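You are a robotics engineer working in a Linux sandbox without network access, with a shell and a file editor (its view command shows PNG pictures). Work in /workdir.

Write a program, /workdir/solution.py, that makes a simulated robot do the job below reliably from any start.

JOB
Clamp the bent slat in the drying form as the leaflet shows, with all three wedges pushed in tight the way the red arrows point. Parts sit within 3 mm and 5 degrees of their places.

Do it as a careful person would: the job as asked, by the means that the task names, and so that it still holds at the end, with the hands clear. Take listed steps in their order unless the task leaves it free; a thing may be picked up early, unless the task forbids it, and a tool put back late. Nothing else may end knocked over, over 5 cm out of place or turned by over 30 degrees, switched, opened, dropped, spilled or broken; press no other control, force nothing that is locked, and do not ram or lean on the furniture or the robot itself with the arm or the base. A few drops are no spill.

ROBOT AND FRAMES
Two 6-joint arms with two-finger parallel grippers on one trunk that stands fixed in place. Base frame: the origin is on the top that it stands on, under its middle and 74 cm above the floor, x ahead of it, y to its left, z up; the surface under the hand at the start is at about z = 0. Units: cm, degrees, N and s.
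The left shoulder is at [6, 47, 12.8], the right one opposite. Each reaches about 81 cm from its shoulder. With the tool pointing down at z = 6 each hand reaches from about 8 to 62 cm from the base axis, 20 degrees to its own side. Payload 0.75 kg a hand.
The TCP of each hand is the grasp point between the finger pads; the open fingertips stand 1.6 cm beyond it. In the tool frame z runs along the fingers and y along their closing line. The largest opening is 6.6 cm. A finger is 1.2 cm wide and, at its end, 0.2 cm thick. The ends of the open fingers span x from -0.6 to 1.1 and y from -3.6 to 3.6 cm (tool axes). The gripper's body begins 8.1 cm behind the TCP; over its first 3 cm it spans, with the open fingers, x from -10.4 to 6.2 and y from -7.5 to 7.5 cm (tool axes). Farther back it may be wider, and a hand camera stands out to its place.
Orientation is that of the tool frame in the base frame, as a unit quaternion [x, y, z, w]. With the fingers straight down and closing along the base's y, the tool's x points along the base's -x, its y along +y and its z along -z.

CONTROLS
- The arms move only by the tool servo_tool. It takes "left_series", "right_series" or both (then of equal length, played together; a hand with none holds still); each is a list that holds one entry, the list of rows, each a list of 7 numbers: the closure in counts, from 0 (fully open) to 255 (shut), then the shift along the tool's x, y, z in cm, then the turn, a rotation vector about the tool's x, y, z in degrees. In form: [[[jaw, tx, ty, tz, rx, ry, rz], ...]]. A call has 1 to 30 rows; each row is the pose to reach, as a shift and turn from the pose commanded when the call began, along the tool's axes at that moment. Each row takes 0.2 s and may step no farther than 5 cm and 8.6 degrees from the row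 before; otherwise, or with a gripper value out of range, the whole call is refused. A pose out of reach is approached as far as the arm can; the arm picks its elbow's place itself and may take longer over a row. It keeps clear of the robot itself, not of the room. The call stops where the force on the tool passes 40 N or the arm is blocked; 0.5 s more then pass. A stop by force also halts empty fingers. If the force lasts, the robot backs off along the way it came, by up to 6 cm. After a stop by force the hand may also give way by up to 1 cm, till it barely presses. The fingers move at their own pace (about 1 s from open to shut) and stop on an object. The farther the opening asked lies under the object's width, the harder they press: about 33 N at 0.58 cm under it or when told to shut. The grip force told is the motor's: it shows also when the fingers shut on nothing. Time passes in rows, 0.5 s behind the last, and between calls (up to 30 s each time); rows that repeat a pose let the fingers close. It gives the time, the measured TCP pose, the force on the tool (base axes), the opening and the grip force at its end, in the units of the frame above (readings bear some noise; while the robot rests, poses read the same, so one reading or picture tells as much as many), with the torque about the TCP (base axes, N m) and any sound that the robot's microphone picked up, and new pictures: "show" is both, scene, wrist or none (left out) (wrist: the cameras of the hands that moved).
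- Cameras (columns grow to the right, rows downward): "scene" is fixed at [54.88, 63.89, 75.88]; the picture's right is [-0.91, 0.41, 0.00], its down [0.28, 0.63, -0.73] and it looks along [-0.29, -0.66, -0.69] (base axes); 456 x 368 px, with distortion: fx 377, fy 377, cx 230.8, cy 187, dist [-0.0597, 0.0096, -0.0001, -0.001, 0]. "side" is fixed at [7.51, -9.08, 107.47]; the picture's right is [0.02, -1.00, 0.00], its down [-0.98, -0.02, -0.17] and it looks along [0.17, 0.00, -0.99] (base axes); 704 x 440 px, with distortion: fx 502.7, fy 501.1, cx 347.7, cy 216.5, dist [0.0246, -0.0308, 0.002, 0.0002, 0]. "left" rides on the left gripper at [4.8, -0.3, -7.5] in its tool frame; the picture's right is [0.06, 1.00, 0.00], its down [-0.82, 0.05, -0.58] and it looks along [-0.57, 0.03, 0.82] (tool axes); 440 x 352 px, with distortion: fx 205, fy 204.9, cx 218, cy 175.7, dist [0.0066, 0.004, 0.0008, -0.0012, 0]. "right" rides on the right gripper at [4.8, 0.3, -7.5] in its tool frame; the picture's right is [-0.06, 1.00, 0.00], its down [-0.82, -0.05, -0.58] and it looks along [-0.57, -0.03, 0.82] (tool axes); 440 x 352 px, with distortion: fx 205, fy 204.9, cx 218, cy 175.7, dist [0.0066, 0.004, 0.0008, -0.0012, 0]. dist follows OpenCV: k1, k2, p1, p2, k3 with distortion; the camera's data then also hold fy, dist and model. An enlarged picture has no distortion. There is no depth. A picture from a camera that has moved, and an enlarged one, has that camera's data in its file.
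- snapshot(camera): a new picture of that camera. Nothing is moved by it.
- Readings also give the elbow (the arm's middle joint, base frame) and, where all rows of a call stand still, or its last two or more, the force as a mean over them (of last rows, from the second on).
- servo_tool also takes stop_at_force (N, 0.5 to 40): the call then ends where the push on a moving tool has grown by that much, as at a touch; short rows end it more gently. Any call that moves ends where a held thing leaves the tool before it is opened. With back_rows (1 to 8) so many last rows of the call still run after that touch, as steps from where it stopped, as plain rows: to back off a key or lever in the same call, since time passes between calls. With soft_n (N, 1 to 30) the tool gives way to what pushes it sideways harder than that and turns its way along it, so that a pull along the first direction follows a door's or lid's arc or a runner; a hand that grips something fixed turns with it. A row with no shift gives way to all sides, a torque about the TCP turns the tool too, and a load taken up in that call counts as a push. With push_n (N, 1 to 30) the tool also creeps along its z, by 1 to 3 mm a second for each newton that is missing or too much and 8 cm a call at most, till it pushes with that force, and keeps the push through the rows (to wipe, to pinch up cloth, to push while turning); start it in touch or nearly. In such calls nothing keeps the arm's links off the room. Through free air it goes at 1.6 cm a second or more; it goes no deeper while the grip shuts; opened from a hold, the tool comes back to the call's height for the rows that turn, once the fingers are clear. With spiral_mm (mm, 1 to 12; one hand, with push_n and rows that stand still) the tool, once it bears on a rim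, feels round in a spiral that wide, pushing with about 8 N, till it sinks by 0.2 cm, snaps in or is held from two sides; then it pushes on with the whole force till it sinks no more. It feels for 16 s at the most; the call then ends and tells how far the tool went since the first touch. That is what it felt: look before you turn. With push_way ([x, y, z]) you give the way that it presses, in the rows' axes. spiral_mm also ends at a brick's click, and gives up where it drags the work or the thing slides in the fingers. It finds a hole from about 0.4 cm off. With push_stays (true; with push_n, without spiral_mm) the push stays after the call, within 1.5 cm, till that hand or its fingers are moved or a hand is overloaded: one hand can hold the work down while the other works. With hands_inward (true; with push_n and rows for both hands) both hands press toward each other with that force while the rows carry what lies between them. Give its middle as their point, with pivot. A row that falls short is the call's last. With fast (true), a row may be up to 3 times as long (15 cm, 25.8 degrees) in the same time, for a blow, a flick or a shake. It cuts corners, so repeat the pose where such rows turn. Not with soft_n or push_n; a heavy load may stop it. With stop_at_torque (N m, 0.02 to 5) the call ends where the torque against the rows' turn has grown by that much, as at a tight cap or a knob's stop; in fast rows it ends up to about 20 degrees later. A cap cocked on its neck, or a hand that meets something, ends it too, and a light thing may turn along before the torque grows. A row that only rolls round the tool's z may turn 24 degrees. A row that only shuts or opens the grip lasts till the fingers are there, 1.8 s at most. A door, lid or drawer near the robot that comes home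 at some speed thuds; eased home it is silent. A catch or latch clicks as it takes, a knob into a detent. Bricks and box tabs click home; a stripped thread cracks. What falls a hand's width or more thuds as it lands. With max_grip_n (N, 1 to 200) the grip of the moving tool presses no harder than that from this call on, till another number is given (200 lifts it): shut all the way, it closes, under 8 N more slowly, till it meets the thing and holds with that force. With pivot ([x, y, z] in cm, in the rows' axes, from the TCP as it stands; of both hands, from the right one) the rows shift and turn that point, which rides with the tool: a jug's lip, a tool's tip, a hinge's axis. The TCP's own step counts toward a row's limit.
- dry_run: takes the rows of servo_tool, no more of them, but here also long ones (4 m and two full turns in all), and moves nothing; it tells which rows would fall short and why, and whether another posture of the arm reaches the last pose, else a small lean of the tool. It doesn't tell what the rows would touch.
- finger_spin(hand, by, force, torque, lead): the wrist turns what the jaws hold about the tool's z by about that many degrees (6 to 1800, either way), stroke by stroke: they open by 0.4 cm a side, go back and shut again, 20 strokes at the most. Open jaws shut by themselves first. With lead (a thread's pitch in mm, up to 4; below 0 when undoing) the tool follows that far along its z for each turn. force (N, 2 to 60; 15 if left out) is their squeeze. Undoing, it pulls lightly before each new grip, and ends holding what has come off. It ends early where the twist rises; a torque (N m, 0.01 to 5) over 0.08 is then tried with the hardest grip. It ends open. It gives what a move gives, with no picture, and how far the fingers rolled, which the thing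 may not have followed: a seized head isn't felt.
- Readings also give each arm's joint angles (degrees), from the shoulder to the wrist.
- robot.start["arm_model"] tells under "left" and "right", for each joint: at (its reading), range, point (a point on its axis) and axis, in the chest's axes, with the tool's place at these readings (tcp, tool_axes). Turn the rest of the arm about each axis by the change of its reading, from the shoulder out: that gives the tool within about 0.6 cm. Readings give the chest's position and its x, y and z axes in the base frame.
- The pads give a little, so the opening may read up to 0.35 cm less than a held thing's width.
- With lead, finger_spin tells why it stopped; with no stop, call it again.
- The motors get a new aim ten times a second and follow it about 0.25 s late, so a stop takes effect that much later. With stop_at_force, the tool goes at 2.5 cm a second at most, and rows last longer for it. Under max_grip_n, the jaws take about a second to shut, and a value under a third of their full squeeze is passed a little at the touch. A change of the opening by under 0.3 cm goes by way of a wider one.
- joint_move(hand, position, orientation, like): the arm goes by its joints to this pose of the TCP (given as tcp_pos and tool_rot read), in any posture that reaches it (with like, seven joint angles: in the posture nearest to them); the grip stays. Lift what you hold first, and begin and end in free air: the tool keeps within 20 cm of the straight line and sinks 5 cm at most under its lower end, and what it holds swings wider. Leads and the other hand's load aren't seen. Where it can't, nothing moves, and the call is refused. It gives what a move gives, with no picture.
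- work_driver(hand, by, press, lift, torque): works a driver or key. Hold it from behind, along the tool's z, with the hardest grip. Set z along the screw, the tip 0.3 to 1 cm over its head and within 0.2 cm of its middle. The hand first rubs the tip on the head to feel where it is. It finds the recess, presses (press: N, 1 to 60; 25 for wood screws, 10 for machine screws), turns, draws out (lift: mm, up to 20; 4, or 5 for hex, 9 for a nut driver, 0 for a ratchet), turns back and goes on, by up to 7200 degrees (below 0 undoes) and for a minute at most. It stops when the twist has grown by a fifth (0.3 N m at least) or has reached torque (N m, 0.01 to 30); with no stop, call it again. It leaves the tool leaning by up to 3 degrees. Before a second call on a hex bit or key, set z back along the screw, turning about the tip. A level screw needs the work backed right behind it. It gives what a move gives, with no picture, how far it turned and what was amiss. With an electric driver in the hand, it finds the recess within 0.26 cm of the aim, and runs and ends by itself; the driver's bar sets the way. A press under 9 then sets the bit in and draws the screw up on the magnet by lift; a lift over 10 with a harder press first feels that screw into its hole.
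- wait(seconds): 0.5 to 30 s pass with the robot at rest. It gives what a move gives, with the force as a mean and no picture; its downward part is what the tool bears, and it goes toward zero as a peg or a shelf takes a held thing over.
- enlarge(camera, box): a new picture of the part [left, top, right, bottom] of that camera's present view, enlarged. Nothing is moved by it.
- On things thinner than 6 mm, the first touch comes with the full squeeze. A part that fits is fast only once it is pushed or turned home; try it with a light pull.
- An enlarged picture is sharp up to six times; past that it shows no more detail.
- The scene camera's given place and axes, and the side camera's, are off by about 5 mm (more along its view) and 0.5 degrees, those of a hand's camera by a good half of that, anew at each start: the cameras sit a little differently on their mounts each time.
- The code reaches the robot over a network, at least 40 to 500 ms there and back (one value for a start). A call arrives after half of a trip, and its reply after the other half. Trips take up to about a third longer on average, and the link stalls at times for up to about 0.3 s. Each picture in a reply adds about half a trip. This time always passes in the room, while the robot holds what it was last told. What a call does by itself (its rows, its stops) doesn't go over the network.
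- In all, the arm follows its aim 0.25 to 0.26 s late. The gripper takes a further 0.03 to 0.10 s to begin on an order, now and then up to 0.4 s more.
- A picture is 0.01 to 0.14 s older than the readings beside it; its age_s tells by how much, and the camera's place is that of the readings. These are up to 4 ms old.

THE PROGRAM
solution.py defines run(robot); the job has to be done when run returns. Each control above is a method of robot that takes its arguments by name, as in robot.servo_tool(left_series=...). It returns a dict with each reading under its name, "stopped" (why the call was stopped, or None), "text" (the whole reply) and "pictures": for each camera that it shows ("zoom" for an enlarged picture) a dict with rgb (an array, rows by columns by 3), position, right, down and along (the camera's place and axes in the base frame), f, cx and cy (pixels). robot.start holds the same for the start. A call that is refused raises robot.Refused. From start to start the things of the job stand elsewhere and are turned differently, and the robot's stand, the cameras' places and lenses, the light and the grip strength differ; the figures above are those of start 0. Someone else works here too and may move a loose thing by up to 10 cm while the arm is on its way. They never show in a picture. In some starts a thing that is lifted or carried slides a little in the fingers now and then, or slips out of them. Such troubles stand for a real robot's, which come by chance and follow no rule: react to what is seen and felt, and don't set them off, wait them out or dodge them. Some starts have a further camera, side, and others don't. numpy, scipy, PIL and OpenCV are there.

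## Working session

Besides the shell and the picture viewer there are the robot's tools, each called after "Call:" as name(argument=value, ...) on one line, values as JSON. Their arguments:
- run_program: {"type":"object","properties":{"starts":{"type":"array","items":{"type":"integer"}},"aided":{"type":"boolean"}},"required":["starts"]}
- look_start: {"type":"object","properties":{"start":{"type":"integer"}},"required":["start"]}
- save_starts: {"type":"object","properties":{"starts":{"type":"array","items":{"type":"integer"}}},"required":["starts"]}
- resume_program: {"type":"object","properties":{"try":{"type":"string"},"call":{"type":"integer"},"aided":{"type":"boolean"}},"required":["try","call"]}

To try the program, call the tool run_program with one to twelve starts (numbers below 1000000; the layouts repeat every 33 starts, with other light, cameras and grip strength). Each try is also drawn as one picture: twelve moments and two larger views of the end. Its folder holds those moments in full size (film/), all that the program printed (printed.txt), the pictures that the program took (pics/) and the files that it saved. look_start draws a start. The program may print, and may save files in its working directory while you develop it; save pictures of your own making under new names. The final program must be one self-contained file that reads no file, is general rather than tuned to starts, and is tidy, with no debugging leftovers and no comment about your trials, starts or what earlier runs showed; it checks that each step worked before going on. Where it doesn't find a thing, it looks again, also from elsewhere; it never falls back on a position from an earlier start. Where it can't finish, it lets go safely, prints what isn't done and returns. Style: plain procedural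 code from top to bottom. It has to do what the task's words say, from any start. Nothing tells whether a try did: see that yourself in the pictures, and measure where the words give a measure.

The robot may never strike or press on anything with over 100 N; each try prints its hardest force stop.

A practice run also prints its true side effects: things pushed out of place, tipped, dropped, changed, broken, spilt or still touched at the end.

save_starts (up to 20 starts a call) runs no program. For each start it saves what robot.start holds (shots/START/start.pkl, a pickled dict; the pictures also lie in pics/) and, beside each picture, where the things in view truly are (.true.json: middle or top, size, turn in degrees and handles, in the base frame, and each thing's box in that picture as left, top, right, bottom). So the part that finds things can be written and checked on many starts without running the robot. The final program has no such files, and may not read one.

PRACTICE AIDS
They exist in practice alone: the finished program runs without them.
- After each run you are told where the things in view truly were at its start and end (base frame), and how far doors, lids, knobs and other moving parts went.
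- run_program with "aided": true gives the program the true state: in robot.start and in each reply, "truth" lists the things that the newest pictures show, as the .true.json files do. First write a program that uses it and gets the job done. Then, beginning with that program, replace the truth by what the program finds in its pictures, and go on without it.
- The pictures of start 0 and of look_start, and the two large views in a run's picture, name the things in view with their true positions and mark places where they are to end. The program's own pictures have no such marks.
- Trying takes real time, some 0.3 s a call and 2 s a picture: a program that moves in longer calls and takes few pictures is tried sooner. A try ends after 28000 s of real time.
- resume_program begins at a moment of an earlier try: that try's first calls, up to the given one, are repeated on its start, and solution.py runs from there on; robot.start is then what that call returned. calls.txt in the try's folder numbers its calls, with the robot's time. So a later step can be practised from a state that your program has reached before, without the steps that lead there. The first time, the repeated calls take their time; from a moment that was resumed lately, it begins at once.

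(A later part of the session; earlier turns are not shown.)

```bash
cd /workdir && cat src/10_geometry.py src/20_arm.py
```

```text
"""Clamps the bent slat in the drying form, in the leaflet's order: slat, curved block, three dogs, three wedges.

The hand cameras find the form, which also serves to calibrate both arms, and then the loose parts. Each part is
measured before it is gripped, again in the hand, and once more in its place. Poses are 4 x 4 matrices in the true
base frame; units are cm, degrees and N.
"""
import itertools

import cv2
import numpy as np
from numpy.linalg import inv, norm
from scipy.ndimage import gaussian_filter1d
from scipy.spatial.transform import Rotation


class Trouble(Exception):
    """A step can't be finished; the text says what is amiss."""


# ---------------------------------------------------------------- poses

def rot_x(angle):
    c, s = np.cos(np.radians(angle)), np.sin(np.radians(angle))
    return np.array([[1, 0, 0], [0, c, -s], [0, s, c]])


def rot_y(angle):
    c, s = np.cos(np.radians(angle)), np.sin(np.radians(angle))
    return np.array([[c, 0, s], [0, 1, 0], [-s, 0, c]])


def rot_z(angle):
    c, s = np.cos(np.radians(angle)), np.sin(np.radians(angle))
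    return np.array([[c, -s, 0], [s, c, 0], [0, 0, 1]])


def rot_vec(vector):
    return cv2.Rodrigues(np.radians(np.array(vector, float)))[0]


def pose(rotation=np.eye(3), position=(0, 0, 0)):
    matrix = np.eye(4)
    matrix[:3, :3], matrix[:3, 3] = rotation, position
    return matrix


def shift(*vector):
    return pose(position=np.ravel(vector))


def twist(six):
    return pose(rot_vec(six[3:6]), six[:3])


def untwist(matrix):
    return np.r_[matrix[:3, 3], Rotation.from_matrix(matrix[:3, :3]).as_rotvec(degrees=True)]


def apply(matrix, points):
    return np.asarray(points, float) @ matrix[:3, :3].T + matrix[:3, 3]


def unit(vectors):
    return vectors / (norm(vectors, axis=-1, keepdims=True) + 1e-12)


def bearing(vector):
    return np.degrees(np.arctan2(vector[1], vector[0]))


def wrap(angle):
    return (angle + 180) % 360 - 180


def pointing_down(yaw, tilt=0.0):
    """Tool axes with the camera looking towards yaw; a positive tilt makes it look more steeply down."""
    return rot_z(yaw) @ rot_y(180 + tilt)


# ---------------------------------------------------------------- shapes
# A solid is an upright prism: (outline counter-clockwise, bottom, top).
# A row of edges is: point, direction, and the normals of the two faces that meet there.
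# A row of skin is: point, normal, area.

BOARD_TOP = 2.75
ARC_CENTRE = 30.6
ARC_HALF_ANGLE = 27.05
SLAT_RADII, SLAT_HEIGHT, SLAT_CROWN = (30.0, 31.2), 4.9, 1.22
BLOCK_RADII, BLOCK_HEIGHT = (31.2, 33.2), 3.0
STATIONS = (18.0, 0.0, -18.0)
HOLES = np.array([[-3.81, 11.41], [-5.66, 0.25], [-3.98, -10.93]])
DOG_RADIUS, DOG_LENGTH, PIN_LENGTH = 1.2, 7.6, 2.0
DOG_PROFILE = [(0, 0), (0.57, 0), (0.79, 0.28), (0.79, PIN_LENGTH), (DOG_RADIUS, PIN_LENGTH), (DOG_RADIUS, 7.2),
               (0.88, DOG_LENGTH), (0, DOG_LENGTH)]
WEDGE_OUTLINE, WEDGE_HEIGHT = np.array([[-3.2, -1.2], [3.2, -0.56], [3.2, 0.56], [-3.2, 1.2]]), 4.2
SHEET_HALF_WIDTH, SHEET_LENGTH, SHEET_LEAN, LEAFLET_DEPTH = 21.0, 29.7, 27.0, 19.3


def rectangle(x0, x1, y0, y1):
    return np.array([[x0, y0], [x1, y0], [x1, y1], [x0, y1]], float)


def circle(centre, radius, corners=12):
    angles = np.linspace(0, 2 * np.pi, corners, endpoint=False)
    return np.array(centre) + radius * np.c_[np.cos(angles), np.sin(angles)]


def arc(centre_x, radius, half_angle, pieces=18):
    angles = np.radians(np.linspace(-half_angle, half_angle, pieces + 1))
    return np.c_[centre_x - radius * np.cos(angles), -radius * np.sin(angles)]


def station_frame(angle, radius, height=0.0):
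    """A frame on the form's arc, with x along the red arrows and y away from the former."""
    return shift(ARC_CENTRE, 0, height) @ pose(rot_z(90 - angle)) @ shift(0, radius, 0)


def prism_edges(outline, bottom, top, spacing=0.5):
    """Edges of a prism; with no bottom, those of a mark drawn at the height top."""
    sides = np.roll(outline, -1, 0) - outline
    along = np.c_[unit(sides), np.zeros(len(sides))]
    out = along @ rot_z(90)
    rows = []
    for k, side in enumerate(sides):
        count = max(1, round(norm(side) / spacing))
        for point in outline[k] + np.outer((np.arange(count) + 0.5) / count, side):
            rows.append([*point, top, *along[k], 0, 0, 1, *(out[k] if bottom is not None else (0, 0, -1))])
            if bottom is not None:
                rows.append([*point, bottom, *along[k], 0, 0, -1, *out[k]])
        if bottom is not None and along[k] @ along[k - 1] < 0.9:
            for z in np.arange(bottom + spacing / 2, top, spacing):
                rows.append([*outline[k], z, 0, 0, 1, *out[k - 1], *out[k]])
    return np.array(rows)


def face_skin(corners, spacing):
    """Skin of a four-sided face whose corners run counter-clockwise as seen from outside."""
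    a, b, c, d = np.array(corners, float)
    wide, high = max(1, round(norm(b - a + c - d) / 2 / spacing)), max(1, round(norm(d - a) / spacing))
    area = np.cross(c - a, d - b) / 2
    return [[*((a + (b - a) * u) * (1 - v) + (d + (c - d) * u) * v), *unit(area), norm(area) / wide / high]
            for u in (np.arange(wide) + 0.5) / wide for v in (np.arange(high) + 0.5) / high]


def prism_shape(outline, height, spacing, edge_spacing):
    """A loose part that is a prism; its outline pairs off from both ends into four-sided pieces."""
    low = np.c_[outline, np.full(len(outline), -height / 2)]
    high = low * [1, 1, -1]
    skin = []
    for k in range(len(outline)):
        skin += face_skin([low[k - 1], low[k], high[k], high[k - 1]], spacing)
    for k in range(len(outline) // 2 - 1):
        skin += face_skin(high[[k, k + 1, -k - 2, -k - 1]], spacing)
        skin += face_skin(low[[-k - 1, -k - 2, k + 1, k]], spacing)
    return {"solids": [(outline, -height / 2, height / 2)], "skin": np.array(skin),
            "edges": prism_edges(outline, -height / 2, height / 2, edge_spacing)}


def band_outline(radii, share):
    inner, outer = (arc(np.mean(radii), radius, share * ARC_HALF_ANGLE, round(18 * share)) for radius in radii)
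    return np.r_[outer, inner[::-1]]


def band_shape(radii, height, crown):
    """The slat or the block, whose top falls by crown to its ends; x runs from its middle to the arc's centre."""
    shape = prism_shape(band_outline(radii, 1), height, 1.3, 0.5)
    fall, edges = crown / (np.mean(radii) * np.sin(np.radians(ARC_HALF_ANGLE))) ** 2, shape["edges"]
    edges[:, 5] -= (edges[:, 2] / height + 0.5) * 2 * fall * edges[:, 1] * edges[:, 4]
    for rows in (edges, shape["skin"]):
        rows[:, 2] -= (rows[:, 2] / height + 0.5) * fall * rows[:, 1] ** 2
    shape["solids"] = [(band_outline(radii, share), -height / 2, height / 2 - crown * share ** 2)
                       for share in ((1, 0.7, 0.35) if crown else (1,))]
    return shape


def dog_shape():
    """The dog, with its origin in its middle and z towards its head."""
    profile = np.array([[r, 0, z - DOG_LENGTH / 2] for r, z in DOG_PROFILE])
    normals = unit(np.diff(profile, axis=0)) @ rot_y(-90)
    edges, skin = [], []
    for k, (a, b) in enumerate(zip(profile, profile[1:])):
        for angle in range(0, 360, 15):
            here, before, after = rot_z(angle), rot_z(angle - 7.5), rot_z(angle + 7.5)
            if k:
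                edges.append(np.r_[here @ a, here[:, 1], here @ normals[k - 1], here @ normals[k]])
            for part in np.arange(0.15, abs(b[2] - a[2]), 0.3) / norm(b - a):
                edges.append(np.r_[here @ (a + (b - a) * part), here @ unit(b - a),
                                   before @ normals[k], after @ normals[k]])
        for angle in range(0, 360, 36):
            here, after = rot_z(angle), rot_z(angle + 36)
            skin += face_skin([here @ a, after @ a, after @ b, here @ b], 0.9)
    shoulder = PIN_LENGTH - DOG_LENGTH / 2
    return {"edges": np.array(edges), "skin": np.array(skin),
            "solids": [(circle((0, 0), DOG_RADIUS - 0.02), shoulder, DOG_LENGTH / 2 - 0.5),
                       (circle((0, 0), 0.78), shoulder, DOG_LENGTH / 2),
                       (circle((0, 0), 0.7, 8), 0.2 - DOG_LENGTH / 2, shoulder)]}


def form_shape():
    """The form, with its origin on the table under the board's middle and x from the holes to the former."""
    solids = [(rectangle(-8.98, 8.98, -18, 18), 0, BOARD_TOP),
              (np.r_[arc(ARC_CENTRE - 0.03, 30.0, 26.98), [[8.23, -13.61], [8.23, 13.61]]], BOARD_TOP, 6.0)]
    for side in (1, -1):
        stop = np.c_[rectangle(*sorted((0, side * 1.5)), 28.65, 33.2), np.zeros(4)]
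        solids.append((apply(station_frame(side * 27.58, 0), stop)[:, :2], BOARD_TOP, 4.8))
    marks = [circle(hole, 0.805) for hole in HOLES]
    marks += [circle(screw, 0.41, 6) for screw in itertools.product((7.57, -7.57), (16.615, -16.615))]
    arrow = [[-4.79, 0.2], [-4.79, -0.2], [-3.21, -0.2], [-3.21, -0.69], [-2.02, 0], [-3.21, 0.69], [-3.21, 0.2]]
    marks += [apply(station_frame(angle, 36.66), np.c_[arrow, np.zeros(7)])[:, :2] for angle in STATIONS]
    edges = [prism_edges(*solid, 0.6) for solid in solids] + [prism_edges(mark, None, BOARD_TOP) for mark in marks]
    return {"solids": solids, "edges": np.vstack(edges)}


def leaflet_shape():
    """The leaflet's easel, with its origin in the middle of the front foot, x to the back, y up and z along it."""
    up = rot_z(-SHEET_LEAN)[:, 1]
    facing = rot_z(-SHEET_LEAN) @ [-1, 0, 0]
    skin = []
    for inset, weight in ((0.75, 1), (-0.75, -1)):
        spots = [(inset, z) for z in np.linspace(-19, 19, 14)]
        spots += [(rise, side * (SHEET_HALF_WIDTH - inset)) for rise in range(2, 24, 3) for side in (1, -1)]
        skin += [[*(up * rise + [0, 0, z]), *facing, weight] for rise, z in spots]
    outline = np.array([[0, 0], [LEAFLET_DEPTH, 0], up[:2] * SHEET_LENGTH])
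    return {"solids": [(outline, -SHEET_HALF_WIDTH, SHEET_HALF_WIDTH)], "skin": np.array(skin)}


SHAPES = {
    "form": form_shape(),
    "leaflet": leaflet_shape(),
    "slat": band_shape(SLAT_RADII, SLAT_HEIGHT, SLAT_CROWN),
    "block": band_shape(BLOCK_RADII, BLOCK_HEIGHT, 0),
    "dog": dog_shape(),
    "wedge": prism_shape(WEDGE_OUTLINE, WEDGE_HEIGHT, 0.9, 0.3),
    "stand": prism_shape(rectangle(-8.5, 8.5, -1.8, 1.8), 2.6, 1.3, 0.5),
}


def cross_2d(a, b):
    return a[..., 0] * b[..., 1] - a[..., 1] * b[..., 0]


def first_hit(thing, origin, rays):
    """How far along each ray, in lengths of that ray, the thing is met."""
    local = inv(thing["pose"])
    origin, all_rays = apply(local, origin), rays @ local[:3, :3].T + 1e-9
    nearest = np.full(len(rays), np.inf)
    for outline, bottom, top in SHAPES[thing["kind"]]["solids"]:
        box = (np.array([[*outline.min(0), bottom], [*outline.max(0), top]]) - origin)[:, None] / all_rays
        near = np.maximum(box.min(0).max(1), 0) < box.max(0).min(1)
        if not near.any():
            continue
        rays = all_rays[near]
        sides, corners = np.roll(outline, -1, 0) - outline, outline - origin[:2]
        across = cross_2d(rays[:, None], sides) + 1e-12
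        far, along = cross_2d(corners, sides) / across, cross_2d(corners, rays[:, None]) / across
        crossing, z = (along >= 0) & (along < 1), origin[2] + far * rays[:, 2:]
        hit = np.where(crossing & (far > 0) & (z > bottom) & (z < top), far, np.inf).min(1)
        for level in (bottom, top):
            reach = (level - origin[2]) / rays[:, 2]
            inside = (crossing & (far > reach[:, None])).sum(1) % 2 == 1
            hit = np.where(inside & (reach > 0), np.minimum(hit, reach), hit)
        nearest[near] = np.minimum(nearest[near], hit)
    return nearest


def distance_to(thing, points, within=7.0):
    """Signed distance of points from a thing, told up to about the distance within."""
    points = apply(inv(thing["pose"]), points)
    nearest = np.full(len(points), within)
    for outline, bottom, top in SHAPES[thing["kind"]]["solids"]:
        near = ((points > np.r_[outline.min(0), bottom] - within) & (points < np.r_[outline.max(0), top] + within)).all(1)
        if near.any():
            sides, offsets = np.roll(outline, -1, 0) - outline, points[near, None, :2] - outline
            along = np.clip((offsets * sides).sum(2) / (sides * sides).sum(1), 0, 1)
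            flat = norm(offsets - along[..., None] * sides, axis=2).min(1)
            spans = (offsets[..., 1] >= 0) != (offsets[..., 1] >= sides[:, 1])
            inside = (spans & (cross_2d(sides, offsets) * sides[:, 1] > 0)).sum(1) % 2 == 1
            flat, high = np.where(inside, -flat, flat), np.maximum(bottom - points[near, 2], points[near, 2] - top)
            gap = np.hypot(np.maximum(flat, 0), np.maximum(high, 0)) + np.minimum(np.maximum(flat, high), 0)
            nearest[near] = np.minimum(nearest[near], gap)
    return nearest


# ---------------------------------------------------------------- the arms and their calibration
# Joints: heading, shoulder, elbow, forearm roll, wrist pitch, tool spin.
# The calibration holds the form's x, y, z and yaw, then for each arm six joint offsets and its camera's mount error.

SHOULDER = {"left": np.array([6, 47, 12.8]), "right": np.array([6, -47, 12.8])}
UPPER_ARM, FOREARM, HAND_LENGTH, ELBOW_BEND = 30.6, 30.0, 20.0, 11.25
JOINT_LOW, JOINT_HIGH = np.array([-150, -98, 31, -110, 18, -166]), np.array([150, 67, 168, 110, 121, 166])
HALF_PLAY = np.array([0.11, 0.5, 0.33, 0.1, 0.15, 0.15])
OFFSETS = {"left": slice(4, 10), "right": slice(16, 22)}
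MOUNT = {"left": slice(10, 16), "right": slice(22, 28)}
CALIBRATION_SPREAD = np.array([20, 20, 0.15, 30] + 2 * [1.0, 0.5, 0.5, 2.5, 2.5, 2.5, 0.2, 0.2, 0.4, 0.25, 0.25, 0.25])
OTHER = {"left": "right", "right": "left"}
FULL_OPENING = 6.6
FINGERTIP = np.array([0.37, 0, 1.53])
CAMERA = np.array([4.8, 0, -7.5])

WORLD = {}


def elbow_of(hand, joints):
    return SHOULDER[hand] + rot_z(joints[0]) @ rot_y(joints[1] + ELBOW_BEND)[:, 2] * UPPER_ARM


def forward(hand, joints):
    forearm = rot_z(joints[0]) @ rot_y(joints[1] + joints[2])
    axes = forearm @ rot_z(joints[3]) @ rot_y(joints[4]) @ rot_z(joints[5])
    return pose(axes, elbow_of(hand, joints) + forearm[:, 2] * FOREARM + axes[:, 2] * HAND_LENGTH)


def inverse(hand, tool):
    """Joint angles for a tool pose; out of reach, the elbow comes out straight."""
    wrist = tool[:3, 3] - HAND_LENGTH * tool[:3, 2] - SHOULDER[hand]
    out, far = np.hypot(*wrist[:2]), norm(wrist)
    upper = np.arctan2(out, wrist[2]) - np.arccos(min(1, (UPPER_ARM ** 2 + far ** 2 - FOREARM ** 2) / (2 * UPPER_ARM * far)))
    fore = np.degrees(np.arctan2(out - UPPER_ARM * np.sin(upper), wrist[2] - UPPER_ARM * np.cos(upper)))
    upper, heading = np.degrees(upper) - ELBOW_BEND, bearing(wrist)
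    rest = (rot_z(heading) @ rot_y(fore)).T @ tool[:3, :3]
    return np.array([heading, upper, fore - upper, bearing(rest[:, 2]), np.degrees(np.arccos(np.clip(rest[2, 2], -1, 1))),
                     bearing([-rest[2, 0], rest[2, 1]])])


def joint_margin(hand, tool):
    """Degrees left to the nearest joint limit; below zero where the pose is out of reach."""
    joints = inverse(hand, tool) - WORLD["calibration"][OFFSETS[hand]]
    return min((joints - JOINT_LOW).min(), (JOINT_HIGH - joints).min())


def correction(hand, joints, calibration):
    """Turns a pose as read at these joint angles into the true one."""
    return forward(hand, joints + calibration[OFFSETS[hand]]) @ inv(forward(hand, joints))


def read_pose(hand, reply):
    return pose(Rotation.from_quat(reply[hand + "_tool_rot"]).as_matrix(), reply[hand + "_tcp_pos"])


def tool_pose(hand):
    read = read_pose(hand, WORLD["reply"])
    return correction(hand, inverse(hand, read), WORLD["calibration"]) @ read


def opening(hand):
    return WORLD["reply"][hand + "_grip_width"]


def form_pose(calibration=None):
    calibration = WORLD["calibration"] if calibration is None else calibration
    return pose(rot_z(calibration[3]), calibration[:3])


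def obstacles(skip=()):
    """The form and all things known, but for those held or named."""
    skip = [*skip, *WORLD["held"].values()]
    things = [{"kind": "form", "pose": form_pose()}] if WORLD["form_found"] else []
    return things + [thing for thing in WORLD["things"] if not any(thing is other for other in skip)]


# ---------------------------------------------------------------- clearance

def finger_section(z, width):
    """Least and greatest x, then inner and outer y, of a finger at a height z of the tool frame."""
    back = min(FINGERTIP[2] - z, 5.0)
    return -0.12 - 0.5 * back, 0.86 + 0.3 * back, width / 2 + 0.07 * back, width / 2 + 0.15 + 0.47 * back


def finger_points(width):
    points = []
    for z in (FINGERTIP[2], 1.0, 0.4, -0.3, -1.2, -2.3, -3.5, -5.2):
        x0, x1, inner, outer = finger_section(z, width)
        points += [[x, side * y, z] for x in np.linspace(x0, x1, 3 if z > 0 else 4)
                   for y in (inner, outer) for side in (1, -1)]
    return np.array(points)


BODY_BALLS = np.array(
    [[x, y, z, 1.2] for x in (-2.4, -0.5, 1.4) for y in np.linspace(-6.5, 6.5, 8) for z in (-8.3, -10.3)]
    + [[x, y, z, 1.3] for x, z in ((-9.3, -9.3), (-7, -10.5), (-7.5, -12.5), (-5, -11.5)) for y in (-1.3, 1.3)]
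    + [[5, 0, -8.3, 1.4], [3.5, 0, -8.6, 1.0]] + [[0, 0, z, 4.0] for z in (-14, -17, -20)])


def arm_balls(hand, tool, width):
    """The fingers, hand and forearm as rows of centre and radius."""
    elbow, wrist = elbow_of(hand, inverse(hand, tool)), apply(tool, [0, 0, -HAND_LENGTH])
    fingers = apply(tool, finger_points(width))
    return np.r_[np.c_[fingers, np.zeros(len(fingers))], np.c_[apply(tool, BODY_BALLS[:, :3]), BODY_BALLS[:, 3]],
                 np.c_[np.linspace(elbow, wrist, 6)[:-1], np.full(5, 4.0)]]


def room_distance(points):
    """Distance from the table, the wall behind the leaflet, the arms' feet and the trunk."""
    gaps = [points[:, 2] - WORLD["calibration"][2], WORLD["wall"] - points[:, 0]]
    posts = [(0, 0, 5.8, 9.0), (-2, 0, 4.5, 80.0)]
    posts += [(6, y, radius, top) for y in (47, -47) for radius, top in ((10.3, 2.0), (6.8, 16.0))]
    for x, y, radius, top in posts:
        gaps.append(np.maximum(np.hypot(points[:, 0] - x, points[:, 1] - y) - radius, points[:, 2] - top))
    return np.min(gaps, axis=0)


def balls_clearance(balls, things):
    gaps = np.min([room_distance(balls[:, :3])] + [distance_to(thing, balls[:, :3]) for thing in things], axis=0)
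    return (gaps - balls[:, 3]).min()


def arms_apart(hand, tool, other_tool):
    """Gap between the two arms, with each hand taken as a few large balls."""
    spots = np.array([[0, 0, -2, 4], [0, 4, -7, 4.5], [0, -4, -7, 4.5], [-7, 0, -11, 4.5], [2, 0, -9, 4.5], [0, 0, -15, 4.5]])
    both = []
    for side, placed in ((hand, tool), (OTHER[hand], other_tool)):
        forearm = np.linspace(elbow_of(side, inverse(side, placed)), apply(placed, [0, 0, -HAND_LENGTH]), 6)
        both.append(np.r_[np.c_[apply(placed, spots[:, :3]), spots[:, 3]], np.c_[forearm, np.full(6, 4.5)]])
    return (norm(both[0][:, None, :3] - both[1][:, :3], axis=2) - both[0][:, 3:] - both[1][:, 3]).min()


def clearance(hand, tool, width):
    """Least gap around the arm, and what it holds, at a pose on its way."""
    balls = arm_balls(hand, tool, width)
    held = WORLD["held"].get(hand)
    if held:
        points = apply(tool @ held["in_hand"], SHAPES[held["kind"]]["edges"][::3, :3])
        balls = np.r_[balls, np.c_[points, np.zeros(len(points))]]
    return min(balls_clearance(balls, obstacles()), arms_apart(hand, tool, tool_pose(OTHER[hand])))


# ---------------------------------------------------------------- motion

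def limited_rows(start, goals):
    """Goals with poses put in between wherever one row would step too far."""
    rows = []
    for goal in goals:
        step = untwist(inv(start) @ goal)
        count = int(max(norm(step[:3]) / 4.8, norm(step[3:]) / 8.2)) + 1
        rows += [start @ twist(step * (k + 1) / count) for k in range(count)]
        start = goal
    return rows


def send(hand, goals, **options):
    """Plays commanded poses and keeps track of where the command stands afterwards."""
    arm = WORLD["arms"][hand]
    goals, jaw = limited_rows(arm["command"], goals), int(round(255 * (1 - arm["jaw"] / FULL_OPENING)))
    while goals:
        rows = [untwist(inv(arm["command"]) @ goal) for goal in goals[:30]]
        count = next((k for k, row in enumerate(rows) if norm(row[3:]) > 160), len(rows))
        series = [[[jaw, *map(float, row)] for row in rows[:count]]]
        reply = WORLD["reply"] = WORLD["robot"].servo_tool(**{hand + "_series": series}, **options)
        read, played, goals = read_pose(hand, reply), [arm["command"]] + goals[:count], goals[count:]
        arm["command"] = played[-1].copy()
        if reply["stopped"]:
            line = [a @ twist(untwist(inv(a) @ b) * share) for a, b in zip(played, played[1:]) for share in np.linspace(0, 1, 5)]
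            arm["command"] = min(line, key=lambda goal: norm(untwist(inv(goal) @ read) * [1, 1, 1, 0.3, 0.3, 0.3]))
            arm["in_step"], goals = False, []
        miss = untwist(inv(arm["command"]) @ read)
        if norm(miss[:3]) > 4 or norm(miss[3:]) > 6 or "push_n" in options:
            arm["command"], arm["in_step"] = forward(hand, inverse(hand, read) + arm["bias"]), False
    return reply


def get_in_step(hand):
    """In free air, makes the command known again: rows count from it, and a stop or a push leaves it uncertain."""
    arm = WORLD["arms"][hand]
    if not arm["in_step"]:
        command = forward(hand, inverse(hand, read_pose(hand, WORLD["reply"])) + arm["bias"])
        try:
            WORLD["reply"] = WORLD["robot"].joint_move(
                hand=hand, position=command[:3, 3].tolist(), orientation=Rotation.from_matrix(command[:3, :3]).as_quat().tolist(),
                like=list(WORLD["reply"][hand + "_joint angles"]))
            arm["command"], arm["in_step"] = command, True
        except WORLD["robot"].Refused as refusal:
            print("the command stays as estimated:", refusal)


def drive(hand, path, **options):
    """Moves through true poses, leading each joint by the play that friction gives it."""
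    arm = WORLD["arms"][hand]
    start = joints = inverse(hand, read_pose(hand, WORLD["reply"]))
    lead = np.clip((inverse(hand, arm["command"]) - joints - arm["bias"]) / HALF_PLAY, -1, 1)
    goals = []
    for tool in path:
        wanted = inverse(hand, tool) - WORLD["calibration"][OFFSETS[hand]]
        lead, joints = np.clip(lead + (wanted - joints) / 0.12, -1, 1), wanted
        goals.append(forward(hand, joints + arm["bias"] + lead * HALF_PLAY))
    reply = send(hand, goals, **options)
    if not reply["stopped"] and not options:
        reached = inverse(hand, read_pose(hand, reply))
        lag = inverse(hand, arm["command"]) - reached
        moved = (abs(lead) == 1) & (abs(reached - start) > 0.15) & (abs(joints - start) < 12)
        bias = np.where(moved, lag - lead * HALF_PLAY, np.clip(arm["bias"], lag - HALF_PLAY, lag + HALF_PLAY))
        arm["bias"] = np.clip(bias, -2.5, 2.5)
    return reply


def eased(length):
    """Shares of a way for each row, slow at both ends; length is the number of rows at full speed."""
    count = int(1.4 * length) + 2
    t = np.arange(1, count + 1) / count
    return t * t * (3 - 2 * t)


def straight(start, goal, step):
    way = untwist(inv(start) @ goal)
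    return [start @ twist(way * share) for share in eased(max(norm(way[:3]) / step, norm(way[3:]) / 6))]


def move(hand, goal, step=2.0, **options):
    return drive(hand, straight(tool_pose(hand), goal, step), **options)


def settle(hand, goal, tolerance=0.1, point=FINGERTIP, tries=6):
    """Corrects in free air till a point of the tool is within tolerance sideways; gives the miss that is left."""
    for attempt in range(tries + 1):
        miss = apply(goal, point) - apply(tool_pose(hand), point)
        size = norm(miss * [1, 1, 0.5])
        if size < tolerance or attempt == tries:
            return size
        drive(hand, [goal])


def set_jaw(hand, width):
    arm = WORLD["arms"][hand]
    arm["jaw"] = float(np.clip(width, 0, FULL_OPENING))
    return send(hand, [arm["command"]] * 3)


def way_state(hand, tool):
    """Wrist centre, yaw (unwound as the tool's spin joint has it) and tilt: the terms in which ways are laid."""
    level = tool[:3, :3] @ pointing_down(0).T
    yaw = bearing([level[0, 0] + level[1, 1], level[1, 0] - level[0, 1]])
    joints = inverse(hand, tool)
    yaw = joints[0] - joints[5] + wrap(yaw - joints[0] + joints[5])
    tilt = Rotation.from_matrix(pointing_down(yaw).T @ tool[:3, :3]).as_rotvec(degrees=True)
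    return np.r_[apply(tool, [0, 0, -HAND_LENGTH]), yaw, tilt[:2]]


def way_pose(state):
    axes = pointing_down(state[3]) @ rot_vec([*state[4:], 0])
    return pose(axes, state[:3] + HAND_LENGTH * axes[:, 2])


def raised(hand, state, height):
    """The state with its wrist at least that high, drawn in towards the shoulder where the reach asks for it."""
    wrist = np.r_[state[:2], max(state[2], height)] - SHOULDER[hand]
    wrist[:2] *= min(1, np.sqrt(max(59.0 ** 2 - wrist[2] ** 2, 1)) / norm(wrist[:2]))
    return np.r_[wrist + SHOULDER[hand], state[3:]]


def way_through(states):
    states = np.array(states)
    steps = np.diff(states, axis=0)
    lengths = np.maximum((norm(steps[:, :3], axis=1) + 0.35 * norm(steps[:, 4:], axis=1)) / 4.2, norm(steps[:, 3:], axis=1) / 7.5)
    marks = np.r_[0, np.cumsum(lengths + 1e-6)]
    return [way_pose(np.array([np.interp(share * marks[-1], marks, column) for column in states.T]))
            for share in eased(marks[-1])]


def plan_way(hand, goal):
    """The lowest simple way to the goal that keeps clear of everything, or else the clearest."""
    start = tool_pose(hand)
    width = max(opening(hand), WORLD["arms"][hand]["jaw"])
    wanted = min(2.0, clearance(hand, start, width) - 0.2, clearance(hand, goal, width) - 0.2)
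    slack = min(0, joint_margin(hand, start), joint_margin(hand, goal)) - 2
    first, last = way_state(hand, start), way_state(hand, goal)
    best = (-np.inf, None)
    for height, radius in itertools.product((0, 31, 34, 37, 41, 46, 52), (None, 36)):
        states = [first, raised(hand, first, height), raised(hand, last, height), last]
        if radius:
            middle = (states[1] + states[2]) / 2
            middle[:2] = SHOULDER[hand][:2] + radius * unit(middle[:2] - SHOULDER[hand][:2])
            states[2:2] = [np.r_[middle[:3], states[1][3:]], np.r_[middle[:3], states[2][3:]]]
        way, gap = way_through(states), np.inf
        for k, tool in enumerate(way):
            near_end = min(norm(tool[:3, 3] - end[:3, 3]) for end in (start, goal))
            gap = min(gap, clearance(hand, tool, width) - min(2.0, wanted + 0.15 * near_end),
                      (joint_margin(hand, tool) - slack) / 3)
            if gap < best[0]:
                break
        if gap >= 0:
            return way
        best = max(best, (gap, way), key=lambda entry: entry[0])
    if best[0] < -2.0:
        raise Trouble(f"the {hand} arm finds no clear way")
    return best[1]


def travel(hand, goal):
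    """Goes to a pose in free air."""
    for _ in range(2):
        get_in_step(hand)
        stopped = drive(hand, plan_way(hand, goal))["stopped"]
        miss = untwist(inv(goal) @ tool_pose(hand))
        if stopped:
            raise Trouble(f"the {hand} arm was stopped on its way: {stopped}")
        if norm(miss[:3]) < 1.8 and norm(miss[3:]) < 4:
            return
    WORLD["shunned"].append((hand, goal))
    raise Trouble(f"the {hand} arm doesn't get to where it was sent")


def parking_pose(hand):
    side = np.sign(SHOULDER[hand][1])
    return pose(pointing_down(-20 * side), (30, 42 * side, 28))


def park(hand):
    if norm(tool_pose(hand)[:3, 3] - parking_pose(hand)[:3, 3]) > 3:
        travel(hand, parking_pose(hand))
```

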